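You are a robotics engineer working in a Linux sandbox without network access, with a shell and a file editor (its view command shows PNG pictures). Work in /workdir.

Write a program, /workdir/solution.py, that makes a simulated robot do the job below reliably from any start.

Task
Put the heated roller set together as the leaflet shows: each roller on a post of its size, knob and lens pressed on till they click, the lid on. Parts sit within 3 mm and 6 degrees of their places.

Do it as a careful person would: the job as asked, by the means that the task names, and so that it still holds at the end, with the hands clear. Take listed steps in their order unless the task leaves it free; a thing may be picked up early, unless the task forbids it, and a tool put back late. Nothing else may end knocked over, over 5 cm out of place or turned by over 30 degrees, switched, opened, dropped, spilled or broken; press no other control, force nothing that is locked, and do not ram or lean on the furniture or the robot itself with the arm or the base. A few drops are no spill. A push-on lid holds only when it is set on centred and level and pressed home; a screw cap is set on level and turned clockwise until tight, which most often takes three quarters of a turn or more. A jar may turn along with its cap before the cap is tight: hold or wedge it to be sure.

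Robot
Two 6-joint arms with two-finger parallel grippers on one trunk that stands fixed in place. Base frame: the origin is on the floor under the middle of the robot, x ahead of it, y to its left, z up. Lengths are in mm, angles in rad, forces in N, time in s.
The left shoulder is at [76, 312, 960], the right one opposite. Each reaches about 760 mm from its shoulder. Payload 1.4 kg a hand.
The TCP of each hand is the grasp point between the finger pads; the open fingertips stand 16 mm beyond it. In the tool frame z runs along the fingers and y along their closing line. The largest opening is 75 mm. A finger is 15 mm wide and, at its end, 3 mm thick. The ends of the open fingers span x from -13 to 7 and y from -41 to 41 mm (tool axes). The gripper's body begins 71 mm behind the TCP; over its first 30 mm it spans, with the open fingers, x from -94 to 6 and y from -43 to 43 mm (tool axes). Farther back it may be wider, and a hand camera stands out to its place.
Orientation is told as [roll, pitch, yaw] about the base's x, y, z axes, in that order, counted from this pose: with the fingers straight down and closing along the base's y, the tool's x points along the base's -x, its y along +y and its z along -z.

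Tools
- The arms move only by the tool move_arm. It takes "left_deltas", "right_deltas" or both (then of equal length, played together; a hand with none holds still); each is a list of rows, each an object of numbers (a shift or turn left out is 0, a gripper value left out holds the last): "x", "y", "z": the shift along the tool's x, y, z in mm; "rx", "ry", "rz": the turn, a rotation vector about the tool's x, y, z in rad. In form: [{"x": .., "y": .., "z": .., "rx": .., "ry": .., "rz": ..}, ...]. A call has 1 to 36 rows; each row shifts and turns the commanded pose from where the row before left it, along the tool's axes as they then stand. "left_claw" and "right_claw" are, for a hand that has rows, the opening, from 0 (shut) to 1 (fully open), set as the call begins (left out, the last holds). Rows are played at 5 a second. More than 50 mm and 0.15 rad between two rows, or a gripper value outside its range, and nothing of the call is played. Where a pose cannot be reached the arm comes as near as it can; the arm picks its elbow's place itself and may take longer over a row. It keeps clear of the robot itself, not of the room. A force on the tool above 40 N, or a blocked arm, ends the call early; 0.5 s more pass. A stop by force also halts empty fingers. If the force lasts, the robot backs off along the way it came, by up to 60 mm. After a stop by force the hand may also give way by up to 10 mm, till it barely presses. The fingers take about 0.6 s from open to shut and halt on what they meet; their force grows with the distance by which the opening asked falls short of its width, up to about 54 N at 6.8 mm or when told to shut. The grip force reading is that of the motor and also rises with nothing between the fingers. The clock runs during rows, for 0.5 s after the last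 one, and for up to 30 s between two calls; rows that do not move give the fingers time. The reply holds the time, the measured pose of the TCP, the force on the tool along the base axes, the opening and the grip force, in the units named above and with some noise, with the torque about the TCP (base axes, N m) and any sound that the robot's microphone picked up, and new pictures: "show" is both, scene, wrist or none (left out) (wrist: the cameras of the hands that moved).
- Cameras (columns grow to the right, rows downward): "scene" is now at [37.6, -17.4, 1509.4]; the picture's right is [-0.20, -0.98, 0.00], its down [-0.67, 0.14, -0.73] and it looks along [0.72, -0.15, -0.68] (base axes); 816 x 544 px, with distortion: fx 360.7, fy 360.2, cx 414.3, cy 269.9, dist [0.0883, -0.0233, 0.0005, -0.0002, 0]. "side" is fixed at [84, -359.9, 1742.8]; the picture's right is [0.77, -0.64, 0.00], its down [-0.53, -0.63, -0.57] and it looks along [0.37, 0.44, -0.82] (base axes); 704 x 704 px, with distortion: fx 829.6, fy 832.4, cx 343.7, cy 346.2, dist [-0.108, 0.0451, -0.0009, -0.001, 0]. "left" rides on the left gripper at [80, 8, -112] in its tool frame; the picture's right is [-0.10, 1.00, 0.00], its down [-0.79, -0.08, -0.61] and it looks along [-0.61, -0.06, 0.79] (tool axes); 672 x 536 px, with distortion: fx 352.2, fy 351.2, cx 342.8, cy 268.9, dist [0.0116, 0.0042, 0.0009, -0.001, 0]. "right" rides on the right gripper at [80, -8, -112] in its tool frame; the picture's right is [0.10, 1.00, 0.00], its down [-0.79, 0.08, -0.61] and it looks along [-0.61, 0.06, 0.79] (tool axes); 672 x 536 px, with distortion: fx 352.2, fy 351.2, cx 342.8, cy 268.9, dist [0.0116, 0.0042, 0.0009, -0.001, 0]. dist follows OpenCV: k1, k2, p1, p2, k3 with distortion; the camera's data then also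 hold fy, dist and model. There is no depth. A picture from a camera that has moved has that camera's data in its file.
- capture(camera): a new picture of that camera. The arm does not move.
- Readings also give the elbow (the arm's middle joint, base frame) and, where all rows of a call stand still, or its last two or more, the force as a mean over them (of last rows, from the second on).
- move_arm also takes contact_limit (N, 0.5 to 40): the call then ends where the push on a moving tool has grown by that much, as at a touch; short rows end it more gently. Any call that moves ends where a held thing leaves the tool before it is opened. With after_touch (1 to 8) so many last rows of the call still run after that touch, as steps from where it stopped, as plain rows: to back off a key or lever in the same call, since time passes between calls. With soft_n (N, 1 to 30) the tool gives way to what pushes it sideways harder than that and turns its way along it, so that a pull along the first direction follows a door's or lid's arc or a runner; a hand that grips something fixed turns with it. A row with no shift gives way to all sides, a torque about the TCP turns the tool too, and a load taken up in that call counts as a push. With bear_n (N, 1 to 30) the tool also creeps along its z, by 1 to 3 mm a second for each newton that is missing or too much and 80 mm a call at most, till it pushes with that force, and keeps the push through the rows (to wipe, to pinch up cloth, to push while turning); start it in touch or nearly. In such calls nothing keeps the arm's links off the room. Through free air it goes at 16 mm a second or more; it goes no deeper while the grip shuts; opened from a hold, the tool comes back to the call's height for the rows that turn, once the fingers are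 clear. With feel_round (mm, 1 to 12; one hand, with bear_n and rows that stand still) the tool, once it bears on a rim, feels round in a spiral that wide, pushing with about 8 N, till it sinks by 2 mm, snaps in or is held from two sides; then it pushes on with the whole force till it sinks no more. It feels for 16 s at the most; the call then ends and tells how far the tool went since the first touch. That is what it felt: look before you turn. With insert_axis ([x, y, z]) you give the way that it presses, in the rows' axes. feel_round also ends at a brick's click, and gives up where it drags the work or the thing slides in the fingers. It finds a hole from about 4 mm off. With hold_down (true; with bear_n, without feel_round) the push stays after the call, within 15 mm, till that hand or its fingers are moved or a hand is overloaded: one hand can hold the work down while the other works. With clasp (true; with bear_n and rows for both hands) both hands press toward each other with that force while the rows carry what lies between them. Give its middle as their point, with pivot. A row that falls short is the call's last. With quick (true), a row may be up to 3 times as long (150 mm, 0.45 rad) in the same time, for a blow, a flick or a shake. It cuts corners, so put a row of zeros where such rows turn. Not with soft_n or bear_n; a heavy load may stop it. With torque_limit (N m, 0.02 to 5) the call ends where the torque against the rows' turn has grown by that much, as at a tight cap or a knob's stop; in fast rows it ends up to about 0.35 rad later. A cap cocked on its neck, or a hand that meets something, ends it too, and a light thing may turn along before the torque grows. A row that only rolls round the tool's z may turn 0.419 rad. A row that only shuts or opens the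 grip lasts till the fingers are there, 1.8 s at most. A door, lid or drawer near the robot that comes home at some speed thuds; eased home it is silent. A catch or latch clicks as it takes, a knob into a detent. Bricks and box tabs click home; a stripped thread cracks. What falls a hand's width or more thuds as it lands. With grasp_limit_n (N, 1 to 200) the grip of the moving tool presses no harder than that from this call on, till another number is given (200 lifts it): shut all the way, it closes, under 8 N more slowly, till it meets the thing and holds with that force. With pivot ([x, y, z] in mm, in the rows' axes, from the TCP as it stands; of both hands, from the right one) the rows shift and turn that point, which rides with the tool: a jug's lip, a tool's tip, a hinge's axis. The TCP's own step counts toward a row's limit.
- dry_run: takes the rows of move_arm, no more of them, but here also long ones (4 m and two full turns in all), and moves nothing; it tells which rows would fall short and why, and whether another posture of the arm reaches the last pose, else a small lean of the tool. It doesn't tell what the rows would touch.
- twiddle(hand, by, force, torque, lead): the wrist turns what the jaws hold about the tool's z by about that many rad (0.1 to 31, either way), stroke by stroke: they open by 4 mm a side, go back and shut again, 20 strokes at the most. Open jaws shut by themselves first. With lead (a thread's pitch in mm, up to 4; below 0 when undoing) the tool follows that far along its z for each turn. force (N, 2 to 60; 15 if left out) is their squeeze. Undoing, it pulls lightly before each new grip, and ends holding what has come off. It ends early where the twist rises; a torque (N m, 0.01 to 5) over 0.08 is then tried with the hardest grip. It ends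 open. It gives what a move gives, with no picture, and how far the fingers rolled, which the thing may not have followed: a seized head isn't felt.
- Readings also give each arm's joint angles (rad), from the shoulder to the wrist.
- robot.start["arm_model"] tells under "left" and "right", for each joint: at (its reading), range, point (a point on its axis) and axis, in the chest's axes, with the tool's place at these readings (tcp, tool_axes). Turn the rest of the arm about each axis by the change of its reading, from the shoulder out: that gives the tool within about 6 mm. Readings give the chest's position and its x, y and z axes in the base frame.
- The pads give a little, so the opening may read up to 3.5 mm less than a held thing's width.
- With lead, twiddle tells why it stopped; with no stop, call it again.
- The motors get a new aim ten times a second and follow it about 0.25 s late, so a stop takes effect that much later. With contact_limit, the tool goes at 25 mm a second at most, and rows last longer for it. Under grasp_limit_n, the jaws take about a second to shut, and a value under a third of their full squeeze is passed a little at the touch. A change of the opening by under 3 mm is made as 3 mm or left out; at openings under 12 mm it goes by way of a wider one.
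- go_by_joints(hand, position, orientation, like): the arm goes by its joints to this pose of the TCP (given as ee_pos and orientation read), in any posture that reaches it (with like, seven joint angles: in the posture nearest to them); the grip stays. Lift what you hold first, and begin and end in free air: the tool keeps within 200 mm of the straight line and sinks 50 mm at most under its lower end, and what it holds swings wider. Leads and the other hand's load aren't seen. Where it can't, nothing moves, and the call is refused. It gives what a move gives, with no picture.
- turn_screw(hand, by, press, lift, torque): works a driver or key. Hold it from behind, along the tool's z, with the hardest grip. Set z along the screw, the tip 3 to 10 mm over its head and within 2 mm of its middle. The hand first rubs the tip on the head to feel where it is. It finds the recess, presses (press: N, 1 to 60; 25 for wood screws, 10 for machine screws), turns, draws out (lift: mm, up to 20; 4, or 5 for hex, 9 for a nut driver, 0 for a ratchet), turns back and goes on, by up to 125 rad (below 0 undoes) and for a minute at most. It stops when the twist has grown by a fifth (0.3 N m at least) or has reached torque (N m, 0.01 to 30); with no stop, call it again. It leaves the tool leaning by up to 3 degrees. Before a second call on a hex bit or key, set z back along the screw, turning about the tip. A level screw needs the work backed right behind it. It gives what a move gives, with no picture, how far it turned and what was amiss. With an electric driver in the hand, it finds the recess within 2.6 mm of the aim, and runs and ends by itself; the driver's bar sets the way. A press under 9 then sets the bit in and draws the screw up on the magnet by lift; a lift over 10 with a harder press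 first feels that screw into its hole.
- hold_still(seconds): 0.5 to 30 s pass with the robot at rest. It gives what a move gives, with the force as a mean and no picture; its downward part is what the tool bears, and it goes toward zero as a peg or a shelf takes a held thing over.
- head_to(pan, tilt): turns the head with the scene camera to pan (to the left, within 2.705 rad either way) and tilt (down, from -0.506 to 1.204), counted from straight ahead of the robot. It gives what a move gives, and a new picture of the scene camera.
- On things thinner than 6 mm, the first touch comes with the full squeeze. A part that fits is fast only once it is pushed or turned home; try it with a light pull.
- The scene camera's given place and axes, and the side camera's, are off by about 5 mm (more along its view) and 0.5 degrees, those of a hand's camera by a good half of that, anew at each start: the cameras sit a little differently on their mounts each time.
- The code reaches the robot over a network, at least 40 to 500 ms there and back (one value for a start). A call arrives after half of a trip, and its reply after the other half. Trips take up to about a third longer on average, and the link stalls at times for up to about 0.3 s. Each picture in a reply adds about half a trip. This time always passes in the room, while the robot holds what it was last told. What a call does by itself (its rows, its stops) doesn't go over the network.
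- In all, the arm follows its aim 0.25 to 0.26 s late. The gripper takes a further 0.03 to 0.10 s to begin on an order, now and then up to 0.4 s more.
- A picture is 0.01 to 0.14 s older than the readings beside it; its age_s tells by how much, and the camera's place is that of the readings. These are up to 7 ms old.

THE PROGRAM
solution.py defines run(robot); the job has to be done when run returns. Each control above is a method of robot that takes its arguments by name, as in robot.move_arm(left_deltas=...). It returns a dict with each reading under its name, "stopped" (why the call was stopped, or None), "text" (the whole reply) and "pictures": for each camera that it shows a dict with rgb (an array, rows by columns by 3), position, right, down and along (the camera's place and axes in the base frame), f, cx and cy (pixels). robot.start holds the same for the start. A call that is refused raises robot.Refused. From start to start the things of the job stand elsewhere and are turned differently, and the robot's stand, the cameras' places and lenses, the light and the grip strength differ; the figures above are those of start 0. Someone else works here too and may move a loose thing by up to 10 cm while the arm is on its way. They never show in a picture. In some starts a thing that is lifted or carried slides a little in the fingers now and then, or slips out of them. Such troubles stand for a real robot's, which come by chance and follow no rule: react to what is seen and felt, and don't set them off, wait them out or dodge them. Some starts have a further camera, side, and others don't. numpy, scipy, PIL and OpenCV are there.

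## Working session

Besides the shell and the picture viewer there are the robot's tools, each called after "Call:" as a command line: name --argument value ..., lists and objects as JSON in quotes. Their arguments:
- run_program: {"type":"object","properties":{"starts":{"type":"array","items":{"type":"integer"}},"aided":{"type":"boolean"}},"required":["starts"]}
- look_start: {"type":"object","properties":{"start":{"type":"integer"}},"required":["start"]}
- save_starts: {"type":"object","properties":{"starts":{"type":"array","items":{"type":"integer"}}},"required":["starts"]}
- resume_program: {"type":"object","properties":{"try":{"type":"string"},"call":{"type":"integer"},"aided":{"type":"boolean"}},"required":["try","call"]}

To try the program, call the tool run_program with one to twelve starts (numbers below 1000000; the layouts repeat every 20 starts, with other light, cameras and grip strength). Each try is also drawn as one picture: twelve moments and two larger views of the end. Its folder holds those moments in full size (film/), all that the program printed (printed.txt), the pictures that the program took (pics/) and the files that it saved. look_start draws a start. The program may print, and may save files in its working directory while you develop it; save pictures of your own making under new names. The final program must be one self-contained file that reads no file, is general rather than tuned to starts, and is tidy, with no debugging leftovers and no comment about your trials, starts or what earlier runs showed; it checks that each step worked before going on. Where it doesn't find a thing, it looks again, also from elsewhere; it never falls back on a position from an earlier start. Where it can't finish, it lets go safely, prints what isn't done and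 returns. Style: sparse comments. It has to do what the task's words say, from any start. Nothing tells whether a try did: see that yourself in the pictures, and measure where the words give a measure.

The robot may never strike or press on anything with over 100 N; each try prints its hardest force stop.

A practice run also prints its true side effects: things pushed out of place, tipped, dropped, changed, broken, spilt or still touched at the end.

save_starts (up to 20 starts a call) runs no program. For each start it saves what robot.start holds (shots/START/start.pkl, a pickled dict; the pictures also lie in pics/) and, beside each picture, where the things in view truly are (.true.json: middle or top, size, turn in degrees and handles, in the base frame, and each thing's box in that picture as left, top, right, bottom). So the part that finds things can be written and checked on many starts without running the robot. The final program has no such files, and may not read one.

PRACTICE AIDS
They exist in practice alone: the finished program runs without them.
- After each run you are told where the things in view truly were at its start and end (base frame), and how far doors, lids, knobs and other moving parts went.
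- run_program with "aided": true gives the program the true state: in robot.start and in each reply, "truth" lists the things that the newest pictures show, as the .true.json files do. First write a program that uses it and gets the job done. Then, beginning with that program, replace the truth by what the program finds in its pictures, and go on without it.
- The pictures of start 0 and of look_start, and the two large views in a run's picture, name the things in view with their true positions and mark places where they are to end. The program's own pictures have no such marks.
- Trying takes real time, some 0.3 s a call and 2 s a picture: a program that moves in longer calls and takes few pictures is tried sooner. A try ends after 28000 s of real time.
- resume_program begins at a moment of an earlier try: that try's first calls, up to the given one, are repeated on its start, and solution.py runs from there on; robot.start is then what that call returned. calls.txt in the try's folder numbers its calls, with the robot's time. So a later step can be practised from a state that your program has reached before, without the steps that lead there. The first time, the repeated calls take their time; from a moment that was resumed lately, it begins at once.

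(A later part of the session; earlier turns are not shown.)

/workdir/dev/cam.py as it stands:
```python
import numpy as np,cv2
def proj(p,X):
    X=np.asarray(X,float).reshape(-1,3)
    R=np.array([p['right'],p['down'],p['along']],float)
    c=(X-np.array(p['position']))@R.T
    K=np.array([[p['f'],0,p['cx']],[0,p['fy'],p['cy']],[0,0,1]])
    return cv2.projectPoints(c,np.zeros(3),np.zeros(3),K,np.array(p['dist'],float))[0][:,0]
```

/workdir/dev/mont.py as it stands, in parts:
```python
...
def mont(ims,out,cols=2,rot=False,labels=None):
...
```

Call:
run_program --starts '[1]'

```text
start 1: the program crashed; ended at 1 s after 2 calls; force stops 0; side effects: none; picture: runs/003_start1/film.png
truly, at the start (base frame, mm): large roller middle [503.0, 257.0, 779.0], turned 180.0 degrees; large roller middle [503.0, 187.0, 779.0], turned 180.0 degrees; medium roller middle [503.0, 119.0, 779.0], turned 180.0 degrees; medium roller middle [503.0, 55.0, 779.0], turned 180.0 degrees; small roller middle [503.0, -45.0, 779.0], turned 180.0 degrees; small roller middle [503.0, -103.0, 779.0], turned 180.0 degrees; pin cup middle [503.0, -197.0, 774.0], turned 180.0 degrees; roller lid middle [661.0, -110.0, 793.0], turned -90.0 degrees; heat knob middle [553.0, -140.0, 757.0], turned 180.0 degrees; lamp lens middle [563.0, -200.0, 758.0], turned 180.0 degrees; green work board middle [575.0, 25.0, 744.0], turned -90.0 degrees; roller heater middle [638.0, 160.0, 791.0], turned -90.0 degrees
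truly, at the end (base frame, mm): large roller middle [503.0, 257.0, 779.0], turned 180.0 degrees; large roller middle [503.0, 187.0, 779.0], turned 180.0 degrees; medium roller middle [503.0, 119.0, 779.0], turned 180.0 degrees; medium roller middle [503.0, 55.0, 779.0], turned 180.0 degrees; small roller middle [503.0, -45.0, 779.0], turned 180.0 degrees; small roller middle [503.0, -103.0, 779.0], turned 180.0 degrees; pin cup middle [503.0, -197.0, 774.0], turned 180.0 degrees; roller lid middle [661.0, -110.0, 793.0], turned -90.0 degrees; heat knob middle [553.0, -140.0, 757.0], turned 180.0 degrees; lamp lens middle [563.0, -200.0, 758.0], turned 180.0 degrees; green work board middle [575.0, 25.0, 744.0], turned -90.0 degrees; roller heater middle [638.0, 160.0, 791.0], turned -90.0 degrees
go 1.3 [442.4, -203.0, 999.9] [-0.002, -0.277, 0.235] [-2.7, -0.6, -1.5] None [0.248, 0.396, 0.0, 1.257, 1.21, 1.576, 0.012]
clock: 1.3
left_ee_pos: [294.9, 155.7, 1007.4]
left_orientation: [-0.01, 0.005, -0.005]
left_force: 
Traceback (most recent call last):
  File "solution.py", line 11, in run
    r=robot.capture(camera=h);show('cap',r,h)
                              ~~~~^^^^^^^^^^^
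  File "solution.py", line 5, in show
    print(n,r['clock'],r[hand+'_ee_pos'],r[hand+'_orientation'],r[hand+'_force'],r['stopped'],r[hand+'_joint angles'])
            ~^^^^^^^^^
KeyError: 'clock'
```

```bash
cd /workdir/dev && cat > e2.py <<'EOF'
import pickle, numpy as np
def run(robot):
    log=[]
    def show(n,r,hand):
        print(n,r['clock'],r[hand+'_ee_pos'],r[hand+'_orientation'],r[hand+'_force'],r['stopped'],r[hand+'_joint angles'])
        log.append((n,hand,r))
    def cap():
        r=robot.capture(camera=h);p=r['pictures'][h];print('cap',r['text'][:80],p['position'],p['along'],p['age_s']);log.append(('cap',h,r))
    h='right'
    for p,o in [([450,-200,1000],[0,-0.3,0.2]),([640,-110,900],[0,-0.6,0.3]),([520,-120,900],[0,-0.4,0.3])]:
        r=robot.go_by_joints(hand=h,position=p,orientation=o);show('go',r,h)
        for i in range(6): cap()
        r=robot.hold_still(seconds=2);show('hold',r,h)
        cap()
    for d in [{'y':20},{'y':-20},{'z':-20},{'z':20},{'x':20},{'x':-20}]:
        r=robot.move_arm(right_deltas=[d]*2,show='wrist');show('mv'+str(d),r,h)
        for i in range(2): cap()
    pickle.dump(log,open('log.pkl','wb'))
EOF
cp e2.py ../solution.py
```

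```text
(no output)
```

Call:
run_program --starts '[1]' --aided true

```text
start 1: the program ran to its end; ended at 20 s after 45 calls; force stops 0; side effects: none; picture: runs/004_start1/film.png
truly, at the start (base frame, mm): large roller middle [503.0, 257.0, 779.0], turned 180.0 degrees; large roller middle [503.0, 187.0, 779.0], turned 180.0 degrees; medium roller middle [503.0, 119.0, 779.0], turned 180.0 degrees; medium roller middle [503.0, 55.0, 779.0], turned 180.0 degrees; small roller middle [503.0, -45.0, 779.0], turned 180.0 degrees; small roller middle [503.0, -103.0, 779.0], turned 180.0 degrees; pin cup middle [503.0, -197.0, 774.0], turned 180.0 degrees; roller lid middle [661.0, -110.0, 793.0], turned -90.0 degrees; heat knob middle [553.0, -140.0, 757.0], turned 180.0 degrees; lamp lens middle [563.0, -200.0, 758.0], turned 180.0 degrees; green work board middle [575.0, 25.0, 744.0], turned -90.0 degrees; roller heater middle [638.0, 160.0, 791.0], turned -90.0 degrees
truly, at the end (base frame, mm): large roller middle [503.0, 257.0, 779.0], turned 180.0 degrees; large roller middle [503.0, 187.0, 779.0], turned 180.0 degrees; medium roller middle [503.0, 119.0, 779.0], turned 180.0 degrees; medium roller middle [503.0, 55.0, 779.0], turned 180.0 degrees; small roller middle [503.0, -45.0, 779.0], turned 180.0 degrees; small roller middle [503.0, -103.0, 779.0], turned 180.0 degrees; pin cup middle [503.0, -197.0, 774.0], turned 180.0 degrees; roller lid middle [661.0, -110.0, 793.0], turned -90.0 degrees; heat knob middle [553.0, -140.0, 757.0], turned 180.0 degrees; lamp lens middle [563.0, -200.0, 758.0], turned 180.0 degrees; green work board middle [575.0, 25.0, 744.0], turned -90.0 degrees; roller heater middle [638.0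, 160.0, 791.0], turned -90.0 degrees
0.3313 -0.3583] 0.029
hold 8.8 [636.0, -111.0, 888.8] [0.012, -0.574, 0.288] [2.1, -0.2, -1.8] None [0.316, 1.255, 0.0, 0.267, 1.047, 1.573, 0.024]
cap taken [ 516.2 -156.1  939.2] [ 0.8815  0.334  -0.3337] 0.028
go 10.2 [516.0, -122.2, 894.8] [0.003, -0.374, 0.307] [1.8, 0.6, 1.0] None [0.374, 0.709, 0.0, 1.206, 0.853, 1.59, 0.061]
cap taken [ 408.6 -164.7  970.1] [ 0.7993  0.3183 -0.5096] 0.04
cap taken [ 408.  -164.9  970.7] [ 0.8032  0.3194 -0.5028] 0.02
cap taken [ 408.  -165.   971.6] [ 0.8072  0.3202 -0.4959] 0.033
cap taken [ 407.9 -164.9  972.4] [ 0.8113  0.3214 -0.4884] 0.047
cap taken [ 408.4 -164.7  973.9] [ 0.8167  0.3234 -0.4781] 0.037
cap taken [ 409.6 -164.3  974.7] [ 0.8205  0.3248 -0.4705] 0.04
hold 13.3 [517.7, -121.5, 901.1] [0.007, -0.408, 0.304] [-3.8, -1.4, -2.3] None [0.374, 0.677, 0.0, 1.239, 0.819, 1.592, 0.065]
cap taken [ 407.9 -164.8  972. ] [ 0.8129  0.322  -0.4854] 0.039
mv{'y': 20} 14.3 [506.4, -81.1, 903.8] [0.012, -0.415, 0.314] [-3.8, -2.1, -1.5] None [0.461, 0.695, 0.0, 1.201, 0.833, 1.618, 0.134]
cap taken [ 396.4 -125.6  973.8] [ 0.8123  0.3327 -0.479 ] 0.044
cap taken [ 396.2 -125.6  973.7] [ 0.8133  0.3305 -0.4787] 0.024
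mv{'y': -20} 15.5 [522.9, -119.3, 903.6] [-0.009, -0.415, 0.282] [1.6, -0.2, 0.9] None [0.38, 0.695, 0.0, 1.201, 0.834, 1.618, 0.089]
cap taken [ 411.3 -159.7  973.9] [ 0.8253  0.2971 -0.4802] 0.038
cap taken [ 411.3 -159.9  973.5] [ 0.8245  0.2986 -0.4805] 0.042
mv{'z': -20} 16.6 [508.1, -125.3, 925.8] [-0.009, -0.398, 0.292] [-0.5, -0.1, -0.5] None [0.379, 0.635, 0.0, 1.208, 0.902, 1.613, 0.08]
cap taken [ 397.5 -166.   998.1] [ 0.8136  0.2995 -0.4984] 0.023
cap taken [ 397.  -165.9  998.3] [ 0.812   0.2992 -0.5011] 0.046
mv{'z': 20} 17.8 [518.5, -122.2, 910.1] [-0.007, -0.407, 0.292] [0.2, 0.3, 0.2] None [0.377, 0.679, 0.0, 1.201, 0.859, 1.613, 0.079]
cap taken [ 408.  -162.2  981.1] [ 0.8202  0.3024 -0.4856] 0.017
cap taken [ 408.3 -162.2  980.9] [ 0.8212  0.3028 -0.4836] 0.031
mv{'x': 20} 18.9 [478.9, -136.6, 876.6] [-0.012, -0.356, 0.297] [3.1, 1.5, 0.5] None [0.379, 0.574, 0.0, 1.496, 0.717, 1.611, 0.079]
cap taken [ 373.2 -175.5  953.6] [ 0.8003  0.2975 -0.5205] 0.035
cap taken [ 374.  -175.1  953.4] [ 0.803   0.2987 -0.5157] 0.025
mv{'x': -20} 20.1 [523.8, -119.8, 907.7] [-0.003, -0.442, 0.291] [-4.5, -1.6, -0.8] None [0.377, 0.668, 0.0, 1.234, 0.798, 1.611, 0.079]
cap taken [ 409.3 -161.9  974.1] [ 0.8286  0.307  -0.4681] 0.03
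cap taken [ 408.4 -162.2  974.2] [ 0.8253  0.3055 -0.4749] 0.02
```

```bash
cd /workdir/dev; head -18 ../runs/004_start1/printed.txt; python3 -c "
import pickle,numpy as np,cv2
from cam import *;from mont import mont
L=pickle.load(open('../runs/004_start1/log.pkl','rb'))
ims=[]
C=[r for n,h,r in L if n=='cap']
for i in [0,6,7,9,11,13,14,20,22]:
        p=C[i]['pictures']['right']
        im=p['rgb'][:,:,::-1].copy()
        for X in [(503,-103,811),(503,-45,811),(553,-140,766),(563,-200,767),(503,-197,801),(661,-110,838)]:
            u=proj(p,X)[0];cv2.circle(im,(int(u[0]),int(u[1])),4,(0,0,255),2)
        ims.append(cv2.resize(im,None,fx=.6,fy=.6,interpolation=cv2.INTER_AREA))
mont(ims,'../v/a.jpg',3,True)
"
```

```text
go 1.3 [443.4, -202.2, 1001.1] [0.0, -0.284, 0.239] [-1.5, -0.1, -0.6] None [0.25, 0.396, 0.0, 1.255, 1.208, 1.574, 0.009]
cap taken [ 340.4 -234.4 1085.9] [ 0.7718  0.2436 -0.5874] 0.044
cap taken [ 340.4 -232.5 1085.2] [ 0.775   0.2392 -0.5848] 0.024
cap taken [ 340.5 -231.5 1085.4] [ 0.7769  0.2358 -0.5838] 0.048
cap taken [ 340.3 -230.9 1085.2] [ 0.7776  0.2342 -0.5834] 0.018
cap taken [ 340.3 -230.7 1085.2] [ 0.7782  0.2327 -0.5832] 0.041
cap taken [ 340.1 -230.6 1085.3] [ 0.7785  0.2318 -0.5832] 0.031
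hold 4.4 [444.8, -199.6, 1001.2] [0.007, -0.292, 0.208] [-0.9, 0.0, -0.2] None [0.253, 0.396, 0.0, 1.255, 1.199, 1.576, 0.044]
cap taken [ 340.1 -230.4 1085.3] [ 0.7791  0.2307 -0.583 ] 0.031
go 5.8 [628.9, -113.0, 891.1] [0.012, -0.55, 0.286] [-2.1, -1.3, 0.1] None [0.316, 1.215, 0.0, 0.326, 1.051, 1.573, 0.024]
cap taken [ 511.2 -157.6  943.6] [ 0.8748  0.3316 -0.3533] 0.029
cap taken [ 511.9 -157.1  941.5] [ 0.8748  0.3315 -0.3534] 0.042
cap taken [ 512.5 -157.3  939.8] [ 0.8744  0.3317 -0.3541] 0.045
cap taken [ 513.2 -157.2  937.8] [ 0.8743  0.3317 -0.3545] 0.026
cap taken [ 513.6 -156.7  935.3] [ 0.8741  0.3314 -0.3552] 0.049
cap taken [ 513.4 -156.8  933.6] [ 0.8729  0.3313 -0.3583] 0.029
hold 8.8 [636.0, -111.0, 888.8] [0.012, -0.574, 0.288] [2.1, -0.2, -1.8] None [0.316, 1.255, 0.0, 0.267, 1.047, 1.573, 0.024]
cap taken [ 516.2 -156.1  939.2] [ 0.8815  0.334  -0.3337] 0.028
```

View /workdir/v/a.jpg

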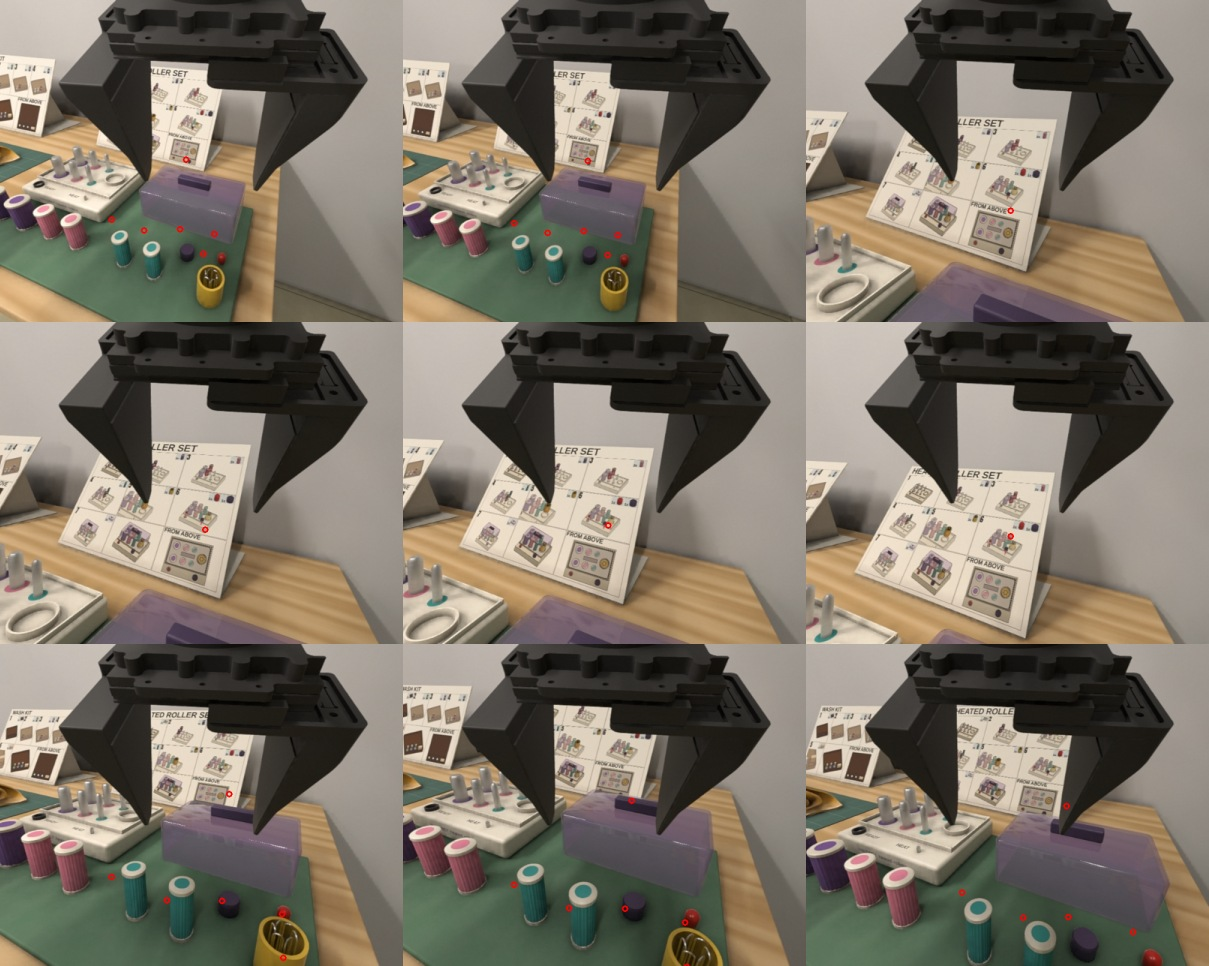

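```bash
cd /workdir/dev && cat > mv.py <<'EOF'
import pickle, numpy as np
from scipy.spatial.transform import Rotation as Rot
R0=np.diag([-1.,1,-1])
def rpy(o): return Rot.from_euler('xyz',o).as_matrix()@R0
def rv(v): return Rot.from_rotvec(v).as_matrix()
def lg(R): return Rot.from_matrix(R).as_rotvec()
class A:
    def __init__(s,robot,h):
        s.r=robot;s.h=h;s.sync(robot.start)
    def sync(s,r):
        s.p=np.array(r[s.h+'_ee_pos'],float);s.R=rpy(r[s.h+'_orientation'])
    def go(s,p,R,step=20,rstep=.06,hold=0,**kw):
        p=np.array(p,float);w=lg(s.R.T@R);n=int(max(1,np.ceil(max(np.linalg.norm(p-s.p)/step,np.linalg.norm(w)/rstep))))
        rows=[];Rk=s.R
        for k in range(n):
            d=Rk.T@(p-s.p)/n;rows.append(dict(zip(('x','y','z','rx','ry','rz'),map(float,np.r_[d,w/n]))));Rk=Rk@rv(w/n)
        rows+=[{'x':0}]*hold
        while len(rows)>36:
            s.r.move_arm(**{s.h+'_deltas':rows[:36]});rows=rows[36:]
        r=s.r.move_arm(**{s.h+'_deltas':rows},**kw)
        s.p=p;s.R=R
        if r['stopped']: print('STOP',r['stopped']);s.sync(r)
        return r
EOF
cat mv.py > ../solution.py; cat >> ../solution.py <<'EOF'
def run(robot):
    log=[]
    def look(a,p,pitch,yaw,roll=0):
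        r=a.go(p,rpy([roll,-np.radians(pitch),np.radians(yaw)]),hold=5,show='wrist');h=a.h
        print(len(log),p,pitch,yaw,'|',r[h+'_ee_pos'],np.degrees(r[h+'_orientation']).round(1),r[h+'_force'],r[h+'_joint angles'])
        log.append((str(p),h,r))
    L=A(robot,'left');R=A(robot,'right')
    for p,pi,y in [([400,250,1000],10,-10),([450,200,980],20,-15),([520,200,950],20,-15),([540,170,900],15,-15),([560,170,880],20,-15),([560,170,880],30,-15),([560,170,880],40,-15),
        ([600,170,880],30,-15),([600,170,880],40,-15),([640,170,880],40,-15),([640,170,880],50,-15),([680,170,890],50,-12),([680,170,890],45,-12),([690,230,890],48,-6),([690,280,890],48,-25),([620,300,880],40,-40),([560,300,880],25,-50),([560,230,870],20,-7),([560,100,870],25,-20),([560,60,870],30,0),([600,60,870],40,20),([500,50,880],25,-30),([500,-40,880],35,-38),([480,-100,880],40,-43),([450,100,880],10,-25),([450,220,880],10,-12),([400,300,1000],10,0)]:
        look(L,p,pi,y)
    for p,pi,y in [([400,-250,1000],10,10),([450,-200,940],10,15),([500,-170,900],10,15),([540,-170,880],15,15),([540,-170,880],30,15),([580,-140,900],30,18),([620,-120,900],40,18),([660,-110,900],45,18),([660,-110,900],55,18),([560,-50,900],40,30),([520,40,900],45,40),([520,40,900],45,60),([480,20,900],30,50),([450,-50,900],15,35),([400,-250,1000],10,10)]:
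        look(R,p,pi,y)
    pickle.dump(log,open('log.pkl','wb'))
EOF
```

```text
(no output)
```

Call:
run_program --starts '[1,3]' --aided true

```text
start 1: the program ran to its end; ended at 113 s after 42 calls; force stops 0; side effects: none; picture: runs/005_start1/film.png
truly, at the start (base frame, mm): large roller middle [503.0, 257.0, 779.0], turned 180.0 degrees; large roller middle [503.0, 187.0, 779.0], turned 180.0 degrees; medium roller middle [503.0, 119.0, 779.0], turned 180.0 degrees; medium roller middle [503.0, 55.0, 779.0], turned 180.0 degrees; small roller middle [503.0, -45.0, 779.0], turned 180.0 degrees; small roller middle [503.0, -103.0, 779.0], turned 180.0 degrees; pin cup middle [503.0, -197.0, 774.0], turned 180.0 degrees; roller lid middle [661.0, -110.0, 793.0], turned -90.0 degrees; heat knob middle [553.0, -140.0, 757.0], turned 180.0 degrees; lamp lens middle [563.0, -200.0, 758.0], turned 180.0 degrees; green work board middle [575.0, 25.0, 744.0], turned -90.0 degrees; roller heater middle [638.0, 160.0, 791.0], turned -90.0 degrees
truly, at the end (base frame, mm): large roller middle [503.0, 257.0, 779.0], turned 180.0 degrees; large roller middle [503.0, 187.0, 779.0], turned 180.0 degrees; medium roller middle [503.0, 119.0, 779.0], turned 180.0 degrees; medium roller middle [503.0, 55.0, 779.0], turned 180.0 degrees; small roller middle [503.0, -45.0, 779.0], turned 180.0 degrees; small roller middle [503.0, -103.0, 779.0], turned 180.0 degrees; pin cup middle [503.0, -197.0, 774.0], turned 180.0 degrees; roller lid middle [661.0, -110.0, 793.0], turned -90.0 degrees; heat knob middle [553.0, -140.0, 757.0], turned 180.0 degrees; lamp lens middle [563.0, -200.0, 758.0], turned 180.0 degrees; roller heater middle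 [638.0, 160.0, 791.0], turned -90.0 degrees; hair towel middle [576.0, 576.0, 763.0], its own corners [[556.0, 567.0, 745.0], [682.0, 479.0, 748.0], [667.0, 660.0, 745.0], [465.0, 712.0, 745.0]], 33% lying open; green work board middle [575.0, 25.0, 744.0], turned -90.0 degrees
.5, 0.4] [0.763, 0.794, 0.0, 1.206, 0.464, 1.578, 0.007]
24 [450, 100, 880] 10 -25 | [449.8, 101.1, 867.8] [  0.4  -9.1 -24.9] [1.4, -1.6, -0.3] [0.473, 0.724, 0.0, 1.269, 0.99, 1.583, 0.037]
25 [450, 220, 880] 10 -12 | [447.2, 222.4, 874.4] [  0.6  -8.5 -11.7] [3.9, -1.2, -0.5] [0.202, 0.557, 0.0, 1.518, 0.918, 1.581, -0.002]
26 [400, 300, 1000] 10 0 | [399.3, 300.7, 990.6] [ 0.9 -8.6 -0.3] [-0.6, -0.2, -1.2] [0.005, 0.291, 0.0, 1.433, 1.267, 1.587, 0.002]
27 [400, -250, 1000] 10 10 | [393.2, -251.3, 1000.8] [ 0.5 -9.1 10.1] [-3.1, -0.2, -1.5] [0.141, 0.278, 0.0, 1.41, 1.297, 1.557, -0.035]
28 [450, -200, 940] 10 15 | [442.8, -202.4, 942.1] [ 0.4 -9.1 15.1] [-3.8, -0.9, -0.8] [0.248, 0.508, 0.0, 1.319, 1.155, 1.56, -0.016]
29 [500, -170, 900] 10 15 | [493.5, -172.1, 902.3] [ 0.4 -9.2 15.3] [-3.2, -1.6, -0.4] [0.283, 0.773, 0.0, 1.045, 1.161, 1.566, 0.016]
30 [540, -170, 880] 15 15 | [533.0, -168.2, 886.1] [  0.4 -14.4  14.9] [-4.5, -0.9, -0.4] [0.271, 0.869, 0.0, 0.946, 1.077, 1.566, 0.009]
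31 [540, -170, 880] 30 15 | [536.8, -167.3, 870.3] [  0.6 -28.3  14.8] [3.6, 1.2, 0.2] [0.269, 0.639, 0.0, 1.45, 0.56, 1.564, 0.009]
32 [580, -140, 900] 30 18 | [581.7, -141.2, 908.8] [  0.2 -31.6  17.3] [-2.8, -1.7, -0.7] [0.293, 0.777, 0.0, 1.08, 0.733, 1.562, -0.007]
33 [620, -120, 900] 40 18 | [615.8, -121.4, 905.4] [  0.2 -39.6  18.1] [-3.7, -1.5, -0.2] [0.309, 0.822, 0.0, 1.072, 0.557, 1.564, -0.005]
34 [660, -110, 900] 45 18 | [656.6, -109.8, 909.8] [  0.1 -45.1  18. ] [-3.0, -0.7, 0.9] [0.307, 0.949, 0.0, 0.873, 0.531, 1.564, -0.005]
35 [660, -110, 900] 55 18 | [653.2, -111.4, 877.3] [  0.3 -51.8  17.8] [-0.2, 0.0, -1.1] [0.305, 0.855, 0.0, 1.248, 0.134, 1.562, -0.003]
36 [560, -50, 900] 40 30 | [562.4, -52.4, 887.4] [ -0.2 -39.2  29.2] [3.1, 1.5, -2.3] [0.452, 0.731, 0.0, 1.299, 0.428, 1.538, -0.045]
37 [520, 40, 900] 45 40 | [519.6, 36.6, 893.6] [ -0.1 -43.7  39.6] [2.2, 1.1, -0.8] [0.623, 0.707, 0.0, 1.356, 0.316, 1.525, -0.049]
38 [520, 40, 900] 45 60 | [519.7, 40.9, 906.8] [ -0.8 -45.7  60.2] [-4.0, -1.3, -0.5] [0.571, 0.719, 0.0, 1.29, 0.389, 1.248, -0.347]
39 [480, 20, 900] 30 50 | [480.8, 19.1, 901.8] [ -0.3 -30.8  50.6] [-2.2, -1.6, -0.4] [0.628, 0.721, 0.0, 1.197, 0.698, 1.447, -0.22]
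40 [450, -50, 900] 15 35 | [445.3, -47.9, 888.8] [  0.4 -13.8  36. ] [-0.8, -1.4, -2.0] [0.578, 0.724, 0.0, 1.187, 0.99, 1.553, -0.049]
41 [400, -250, 1000] 10 10 | [402.8, -248.8, 990.8] [ 0.1 -9.1  9.7] [0.6, -0.2, -1.6] [0.15, 0.311, 0.0, 1.405, 1.265, 1.566, -0.019]

start 3: the program ran to its end; ended at 117 s after 42 calls; force stops 0; side effects: none; picture: runs/005_start3/film.png
truly, at the start (base frame, mm): large roller middle [503.0, 257.0, 779.0], turned 180.0 degrees; large roller middle [503.0, 187.0, 779.0], turned 180.0 degrees; medium roller middle [503.0, 119.0, 779.0], turned 180.0 degrees; medium roller middle [503.0, 55.0, 779.0], turned 180.0 degrees; small roller middle [503.0, -45.0, 779.0], turned 180.0 degrees; small roller middle [503.0, -103.0, 779.0], turned 180.0 degrees; pin cup middle [503.0, -197.0, 774.0], turned 180.0 degrees; roller lid middle [661.0, -110.0, 793.0], turned -90.0 degrees; heat knob middle [553.0, -140.0, 757.0], turned 180.0 degrees; lamp lens middle [563.0, -200.0, 758.0], turned 180.0 degrees; hair towel middle [576.0, 576.0, 763.0], its own corners [[556.0, 567.0, 745.0], [682.0, 479.0, 748.0], [667.0, 660.0, 745.0], [465.0, 712.0, 745.0]], 33% lying open
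truly, at the end (base frame, mm): large roller middle [503.0, 257.0, 779.0], turned 180.0 degrees; large roller middle [503.0, 187.0, 779.0], turned 180.0 degrees; medium roller middle [503.0, 119.0, 779.0], turned 180.0 degrees; medium roller middle [503.0, 55.0, 779.0], turned 180.0 degrees; small roller middle [503.0, -45.0, 779.0], turned 180.0 degrees; small roller middle [503.0, -103.0, 779.0], turned 180.0 degrees; pin cup middle [503.0, -197.0, 774.0], turned 180.0 degrees; roller lid middle [661.0, -110.0, 793.0], turned -90.0 degrees; heat knob middle [553.0, -140.0, 757.0], turned 180.0 degrees; lamp lens middle [563.0, -200.0, 758.0], turned 180.0 degrees; roller heater middle [638.0, 160.0, 791.0], turned -90.0 degrees; hair towel middle [576.0, 576.0, 763.0], its own corners [[556.0, 567.0, 745.0], [682.0, 479.0, 748.0], [667.0, 660.0, 745.0], [465.0, 712.0, 745.0]], 33% lying open; green work board middle [575.0, 25.0, 744.0], turned -90.0 degrees
[-2.9, 2.6, 0.3] [0.763, 0.785, 0.0, 1.213, 0.457, 1.574, 0.007]
24 [450, 100, 880] 10 -25 | [450.7, 99.5, 870.7] [  0.3  -9.4 -24.9] [3.5, -2.3, 0.0] [0.475, 0.723, 0.0, 1.26, 0.995, 1.581, 0.04]
25 [450, 220, 880] 10 -12 | [447.3, 221.6, 873.6] [  0.3  -8.5 -11.6] [3.6, -1.0, -0.3] [0.202, 0.557, 0.0, 1.52, 0.915, 1.576, 0.0]
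26 [400, 300, 1000] 10 0 | [398.2, 300.1, 991.1] [ 0.5 -8.4 -0.1] [-0.1, 0.1, -1.4] [0.003, 0.29, 0.0, 1.435, 1.272, 1.58, 0.002]
27 [400, -250, 1000] 10 10 | [394.6, -251.4, 1000.1] [ 0.5 -9.7 10.4] [-3.0, -0.6, -1.3] [0.143, 0.271, 0.0, 1.421, 1.281, 1.557, -0.038]
28 [450, -200, 940] 10 15 | [444.4, -202.8, 942.0] [ 0.5 -9.4 15.1] [-3.5, -0.9, -1.2] [0.244, 0.508, 0.0, 1.319, 1.148, 1.559, -0.019]
29 [500, -170, 900] 10 15 | [499.6, -171.3, 903.9] [  0.7 -10.6  15.4] [-3.8, -2.1, -1.4] [0.279, 0.775, 0.0, 1.038, 1.143, 1.56, 0.012]
30 [540, -170, 880] 15 15 | [534.9, -169.2, 886.4] [  0.6 -14.5  14.6] [-4.9, -1.8, -0.6] [0.265, 0.874, 0.0, 0.934, 1.079, 1.562, 0.01]
31 [540, -170, 880] 30 15 | [538.2, -168.2, 868.3] [  0.6 -28.1  14.5] [3.6, 1.0, 0.1] [0.267, 0.648, 0.0, 1.443, 0.56, 1.566, 0.012]
32 [580, -140, 900] 30 18 | [580.1, -142.1, 906.3] [  0.3 -31.1  17.1] [-4.3, -1.0, -0.9] [0.293, 0.778, 0.0, 1.086, 0.735, 1.564, -0.005]
33 [620, -120, 900] 40 18 | [619.6, -124.0, 910.7] [  0.2 -40.4  17.6] [-3.4, -0.6, 1.0] [0.304, 0.819, 0.0, 1.065, 0.553, 1.564, -0.003]
34 [660, -110, 900] 45 18 | [658.1, -112.6, 908.2] [  0.2 -45.   17.6] [-3.8, -0.8, 0.0] [0.302, 0.958, 0.0, 0.864, 0.536, 1.564, -0.003]
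35 [660, -110, 900] 55 18 | [660.0, -111.9, 884.7] [  0.1 -53.1  17.6] [4.4, 1.0, -1.0] [0.302, 0.86, 0.0, 1.223, 0.131, 1.566, -0.002]
36 [560, -50, 900] 40 30 | [563.1, -51.5, 885.5] [  0.2 -39.1  29. ] [3.2, 1.0, -0.9] [0.45, 0.738, 0.0, 1.293, 0.428, 1.532, -0.042]
37 [520, 40, 900] 45 40 | [520.6, 37.9, 888.5] [  0.4 -43.5  39. ] [4.1, 2.7, -0.6] [0.623, 0.721, 0.0, 1.351, 0.311, 1.524, -0.042]
38 [520, 40, 900] 45 60 | [518.3, 40.4, 902.8] [ -0.6 -45.4  60. ] [-4.4, -1.7, -0.5] [0.571, 0.723, 0.0, 1.299, 0.384, 1.248, -0.346]
39 [480, 20, 900] 30 50 | [480.6, 17.1, 901.1] [ -0.2 -30.4  50.6] [-2.5, -2.0, -1.1] [0.625, 0.723, 0.0, 1.196, 0.707, 1.445, -0.225]
40 [450, -50, 900] 15 35 | [447.2, -48.6, 890.9] [  0.5 -14.2  35.8] [-1.9, -0.4, -1.8] [0.572, 0.721, 0.0, 1.183, 0.99, 1.55, -0.051]
41 [400, -250, 1000] 10 10 | [401.8, -248.8, 991.9] [ 0.4 -8.9  9.7] [-0.2, 0.5, -1.3] [0.147, 0.311, 0.0, 1.401, 1.272, 1.56, -0.023]
```

```bash
cd /workdir/dev; python3 -c "
import pickle,numpy as np,cv2
from cam import *;from mont import mont
L=pickle.load(open('../runs/005_start1/log.pkl','rb'))
ims=[];lab=[]
for i in list(range(0,20)):
        p=L[i][2]['pictures'][L[i][1]]
        im=p['rgb'][:,:,::-1].copy()
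        for X in [(503,y,811) for y in (257,187,119,55,-45,-103)]+[(661,-110,838),(554,270,748),(554,50,748)]:
            u=proj(p,X)[0]
            if abs(u).max()<2000: cv2.circle(im,(int(u[0]),int(u[1])),4,(0,0,255),2)
        ims.append(cv2.resize(im,None,fx=.45,fy=.45,interpolation=cv2.INTER_AREA));lab.append(i)
mont(ims,'../v/a.jpg',5,True,lab)
"
```

```text
(no output)
```

View /workdir/v/a.jpg

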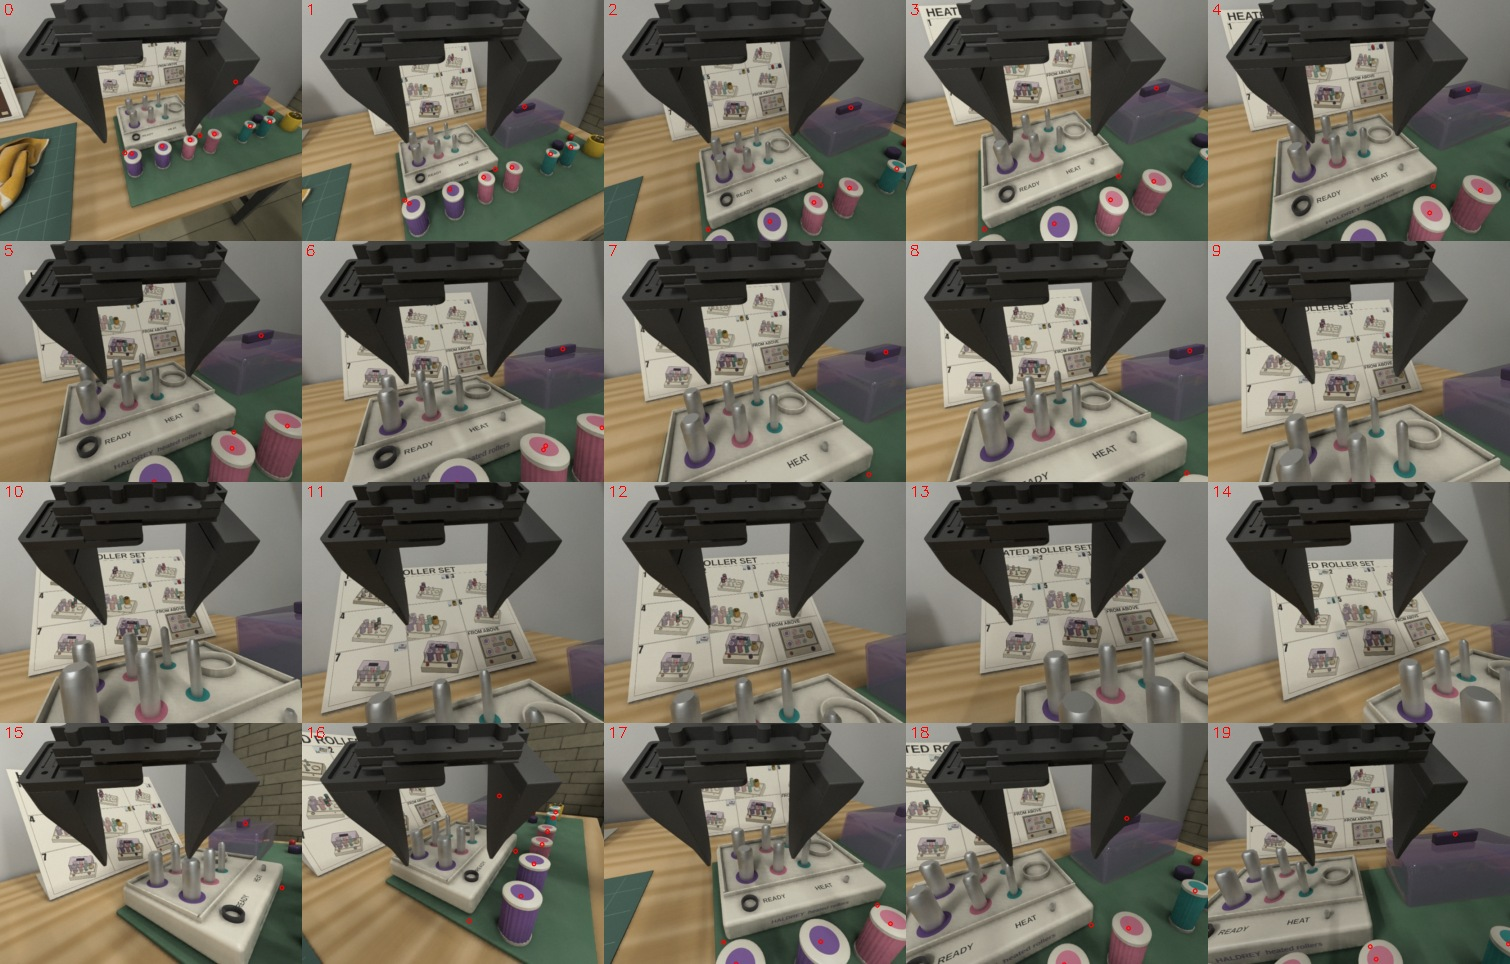

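```bash
cd /workdir/dev; python3 -c "
import pickle,numpy as np,cv2
from cam import *;from mont import mont
ims=[];lab=[]
for s,I in [(1,[27,28,29,30,31,32,33,35,36,38]),(3,[2,5,8,18,22,28,30,32,36,38])]:
  L=pickle.load(open(f'../runs/005_start{s}/log.pkl','rb'))
  for i in I:
        p=L[i][2]['pictures'][L[i][1]]
        im=p['rgb'][:,:,::-1].copy()
        for X in [(503,y,811) for y in (257,187,119,55,-45,-103)]+[(661,-110,838),(554,270,748),(554,50,748),(553,-140,766),(563,-200,767)]:
            u=proj(p,X)[0]
            if abs(u).max()<2000: cv2.circle(im,(int(u[0]),int(u[1])),4,(0,0,255),2)
        ims.append(cv2.resize(im,None,fx=.45,fy=.45,interpolation=cv2.INTER_AREA));lab.append(f'{s}:{i}')
mont(ims,'../v/a.jpg',5,True,lab)
"
```

```text
(no output)
```

View /workdir/v/a.jpg

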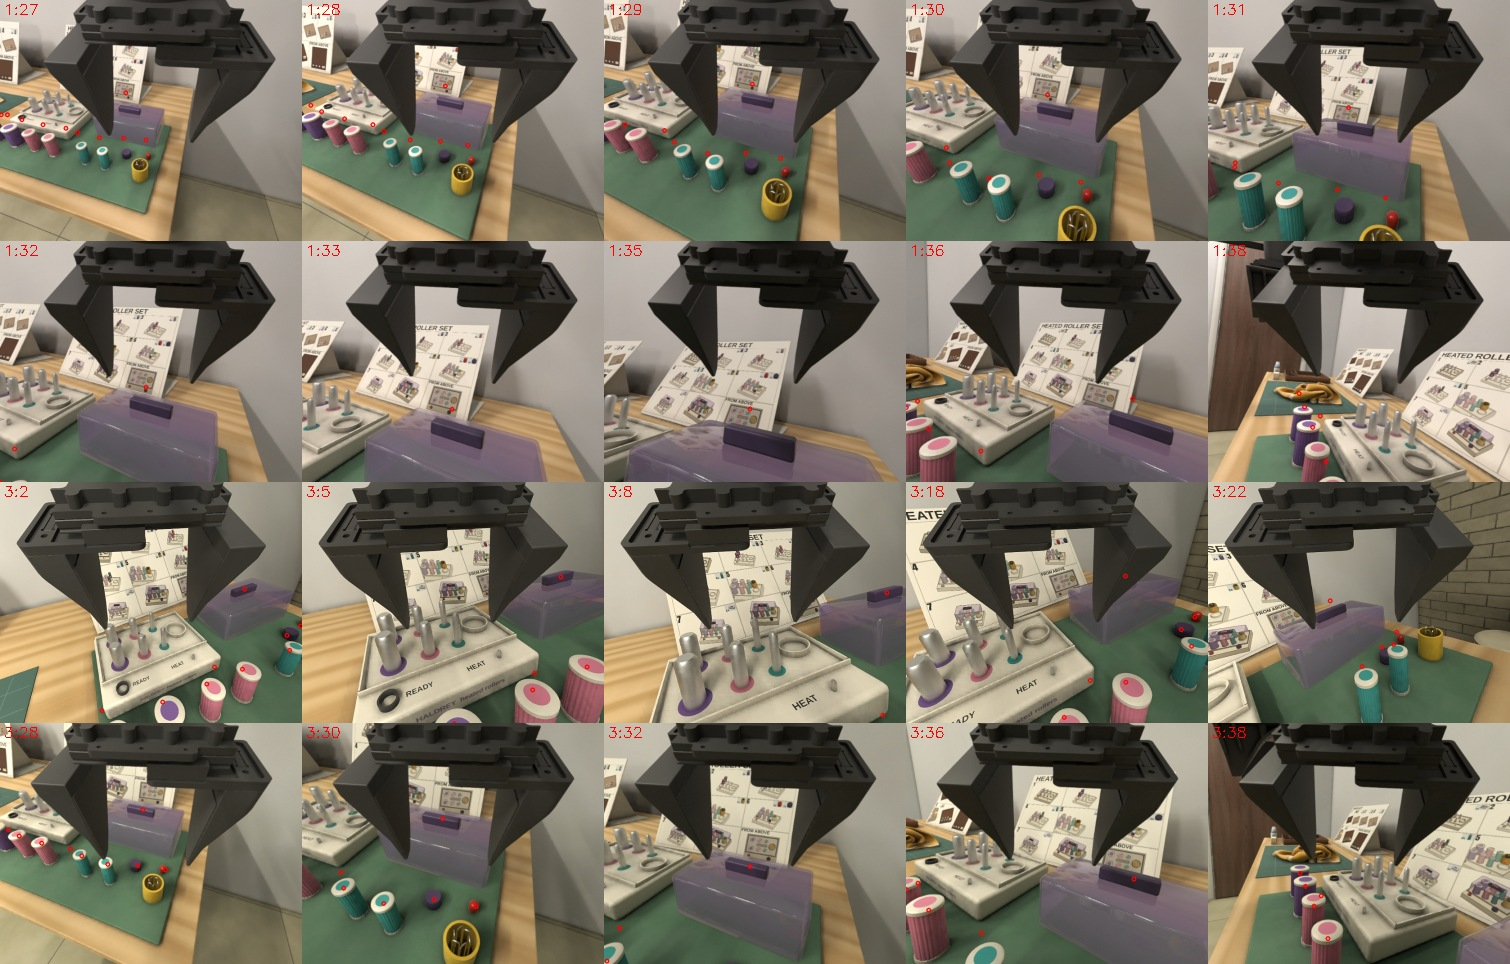

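```bash
cd /workdir/dev; cat > sfm.py <<'EOF'
import pickle,numpy as np,cv2,itertools,time
from scipy.spatial.transform import Rotation as Rot
from scipy.optimize import least_squares
import scipy.sparse as sp
from scipy.sparse.linalg import spsolve
def Kof(p): return np.array([[p['f'],0,p['cx']],[0,p['fy'],p['cy']],[0,0,1]])
def und(p,u): return cv2.undistortPoints(np.asarray(u,float).reshape(-1,1,2),Kof(p),np.array(p['dist'],float))[:,0]
def Rof(p):
    U,_,V=np.linalg.svd(np.array([p['right'],p['down'],p['along']],float));return U@V
sift=cv2.SIFT_create(contrastThreshold=.012)
def feats(p,mask=None):
    g=cv2.cvtColor(p['rgb'],cv2.COLOR_RGB2GRAY)
    k,d=sift.detectAndCompute(g,mask)
    d=np.sqrt(d/d.sum(1,keepdims=True))
    return und(p,[x.pt for x in k])if len(k) else None,d.astype(np.float32)
def gmask(ps):
    m=np.percentile(np.array([p['rgb'].max(2) for p in ps]),85,axis=0)<95
    m[:195]=0
    return (cv2.dilate(m.astype(np.uint8),np.ones((11,11)))==0).astype(np.uint8)*255
if __name__=='__main__':
    P=[];M={}
    for s in (1,3):
        L=pickle.load(open(f'../runs/005_start{s}/log.pkl','rb'))
        for h in('left','right'):
            ps=[r['pictures'][h] for n,hh,r in L if hh==h];M[s,h]=gmask(ps)
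        for i,(n,h,r) in enumerate(L): P.append((s,i,h,r['pictures'][h]))
    F=[feats(p,M[s,h]) for s,i,h,p in P]
    print([len(f[0]) for f in F])
    bf=cv2.BFMatcher()
    par={}
    def find(a):
        while par.setdefault(a,a)!=a: par[a]=par[par[a]];a=par[a]
        return a
    for a,b in itertools.combinations(range(len(P)),2):
        if np.linalg.norm(P[a][3]['position']-P[b][3]['position'])>220:continue
        m=[x for x,y in bf.knnMatch(F[a][1],F[b][1],k=2) if x.distance<.7*y.distance]
        if len(m)<20:continue
        A=F[a][0][[x.queryIdx for x in m]];B=F[b][0][[x.trainIdx for x in m]]
        E,ok=cv2.findEssentialMat(A,B,np.eye(3),cv2.RANSAC,.999,.8/352)
        if ok is None or ok.sum()<18:continue
        for x,o in zip(m,ok[:,0]):
            if o: par[find((a,x.queryIdx))]=find((b,x.trainIdx))
    T={}
    for k in list(par):T.setdefault(find(k),[]).append(k)
    T=[t for t in T.values() if len(t)>=4 and len({a for a,_ in t})>=.8*len(t)]
    print(len(T),sum(map(len,T)))
    pickle.dump((P,F,T,M),open('tracks.pkl','wb'))
EOF
time python3 sfm.py
cat > ba.py <<'EOF'
from sfm import *
P,F,T,M=pickle.load(open('tracks.pkl','rb'))
R=np.array([Rof(p[3]) for p in P]);C=np.array([p[3]['position'] for p in P],float)
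# crude pitch fix of the right arm in start 1
for i,p in enumerate(P):
    if p[0]==1 and p[2]=='right': R[i]=Rot.from_rotvec([np.radians(5),0,0]).as_matrix()@R[i]
C0=C.copy()
X=[];O=[];keep=[]
for t in T:
    A=np.zeros((3,3));b=np.zeros(3);D=[]
    for a,k in t:
        d=R[a].T@np.r_[F[a][0][k],1];d/=np.linalg.norm(d);N=np.eye(3)-np.outer(d,d);A+=N;b+=N@C[a];D.append(d)
    if np.min(np.array(D)@np.array(D).T)>np.cos(.12):continue
    x=np.linalg.solve(A,b)
    if min((R[a]@(x-C[a]))[2] for a,k in t)<40 or np.linalg.norm(x-[700,100,800])>900:continue
    for a,k in t:O.append((a,len(X),*F[a][0][k]))
    X.append(x);keep.append(t)
X=np.array(X);O=np.array(O);ci=O[:,0].astype(int);xi=O[:,1].astype(int);u=O[:,2:]
n=len(P)
def skew(v):
    S=np.zeros((len(v),3,3));S[:,0,1]=-v[:,2];S[:,0,2]=v[:,1];S[:,1,0]=v[:,2];S[:,1,2]=-v[:,0];S[:,2,0]=-v[:,1];S[:,2,1]=v[:,0];return S
for it in range(45):
    c=np.einsum('nij,nj->ni',R[ci],X[xi]-C[ci]);z=np.maximum(c[:,2],20);e=352*(c[:,:2]/z[:,None]-u)
    s=max(.5,30*.8**it);w=1/np.sqrt(1+(e**2).sum(1)/s**2)
    Jp=np.zeros((len(c),2,3));Jp[:,0,0]=Jp[:,1,1]=1/z;Jp[:,:,2]=-c[:,:2]/z[:,None]**2;Jp*=352*w[:,None,None]
    JX=Jp@R[ci];J=np.concatenate([-Jp@skew(c),-JX,JX],2)
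    cols=np.concatenate([ci[:,None]*6+np.arange(6),6*n+xi[:,None]*3+np.arange(3)],1)
    Js=sp.csr_matrix((J.ravel(),(np.repeat(np.arange(2*len(c)),9),np.repeat(cols[:,None],2,1).ravel())),shape=(2*len(c),6*n+3*len(X)))
    pr=np.r_[np.tile([1,1,1,1e-3,1e-3,1e-3],n),np.full(3*len(X),1e-4)]
    g=Js.T@(e*w[:,None]).ravel();g[:6*n]+=(np.c_[np.zeros((n,3)),C-C0]*1e-3).ravel()
    d=-spsolve((Js.T@Js+sp.diags(pr)).tocsc(),g)
    dc=d[:6*n].reshape(n,6);R=Rot.from_rotvec(dc[:,:3]).as_matrix()@R;C+=dc[:,3:];X+=d[6*n:].reshape(-1,3)
    if it%8==0 or it==44:print(it,np.median(np.linalg.norm(e,axis=1)),(np.linalg.norm(e,axis=1)<1).mean())
good=np.linalg.norm(e,axis=1)<1
for i,p in enumerate(P):
    print(p[0],p[1],p[2],good[ci==i].sum(),(C[i]-C0[i]).round(1),np.degrees(Rot.from_matrix(R[i].T@Rof(p[3])).as_rotvec()).round(1)) if i%3==0 else 0
pickle.dump((R,C,X,keep,good,ci,xi),open('ba.pkl','wb'))
EOF
time python3 ba.py
```

```text
[1433, 1350, 1250, 1238, 1302, 1408, 1459, 1364, 1463, 1520, 1493, 1747, 1666, 1561, 1437, 1690, 1419, 1155, 1672, 1310, 1536, 1537, 1311, 1124, 1209, 867, 1386, 950, 947, 886, 999, 1093, 1043, 1106, 1145, 1108, 1400, 1814, 1628, 1466, 958, 901, 838, 847, 857, 793, 842, 848, 829, 711, 727, 745, 706, 739, 778, 767, 852, 914, 815, 720, 957, 719, 1053, 1052, 791, 756, 753, 529, 793, 937, 868, 874, 880, 931, 1054, 1338, 1391, 1292, 1415, 1619, 1646, 1241, 1106, 960]
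2096 20504
0 17.11343847886841 0.018518518518518517
8 1.8723540708685005 0.2706924315619968
16 0.5882951961379285 0.6095008051529791
24 0.4325187218136308 0.6433709071390231
32 0.42438544896831876 0.6472893183038111
40 0.41903702579695656 0.6490069779924852
44 0.4190446788359894 0.6492216854535695
1 0 left 114 [10.4 -6.9 -0.1] [-4.2  3.4 -2.4]
1 3 left 212 [ -4.3 -15.4   1.8] [-4.1  3.6 -2.1]
1 6 left 286 [-11.3 -24.6   9.1] [-3.7  4.  -1.8]
1 9 left 329 [-14.6 -26.9   1.8] [-3.6  3.9 -1.5]
1 12 left 396 [-16.6 -28.2  -0.5] [-3.7  4.  -1.5]
1 15 left 211 [-12.5 -37.8 -15.9] [-3.9  3.9 -1.6]
1 18 left 228 [ -9.7 -17.   10.3] [-3.9  3.6 -2.1]
1 21 left 142 [ -7.8 -14.1  16.7] [-3.7  3.5 -1.9]
1 24 left 38 [ -3.6 -14.5  14.9] [-3.9  3.5 -2.6]
1 27 right 128 [-8.7 16.6 52.2] [-3.6 -1.4  0.3]
1 30 right 136 [-27.2   0.9  39.9] [-2.9 -1.   0.6]
1 33 right 262 [-29.   -5.6  39.9] [-3.4 -1.1  0.5]
1 36 right 235 [-26.7  -5.4  41.3] [-2.7 -0.7  0.2]
1 39 right 227 [-22.8  -2.   36.8] [-1.5 -0.2  0.3]
3 0 left 29 [ -18.1 -147.6  -20.1] [11.2 -3.1 12. ]
3 3 left 45 [-22.3 -99.3  -6. ] [10.4 -2.4 12.9]
3 6 left 35 [-18.1 -89.3  22.1] [ 8.6  2.  13.6]
3 9 left 168 [ 49.7  81.5 -10. ] [-2.3  1.7 -9.3]
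3 12 left 237 [ 46.4  75.8 -11.5] [-2.4  1.9 -9.2]
3 15 left 75 [ 75.7  66.7 -27.7] [-1.9  1.9 -9.8]
3 18 left 24 [-11.5 -69.7  -1.7] [ 6.2 -2.  10. ]
3 21 left 20 [  1.3 -67.5  -4.3] [ 4.6 -2.3  9.7]
3 24 left 2 [ 19.7 -13.1  -7.9] [-3.3 -0.9 -0.6]
3 27 right 57 [ 20.9  65.8 -68. ] [-2.1 -3.8  0.2]
3 30 right 47 [ 10.2  51.8 -40.9] [-2.2 -2.9  0.7]
3 33 right 256 [ -0.9 110.   23.1] [-6.   5.9 -9.1]
3 36 right 61 [ 13.5  66.7 -37.4] [-4.9 -2.2 -3.3]
3 39 right 49 [ 25.5  26.7 -50. ] [-2.1 -2.5  1.6]
real	3m2.658s
user	3m32.060s
sys	0m10.522s

real	2m54.005s
user	2m44.623s
sys	0m9.443s
```

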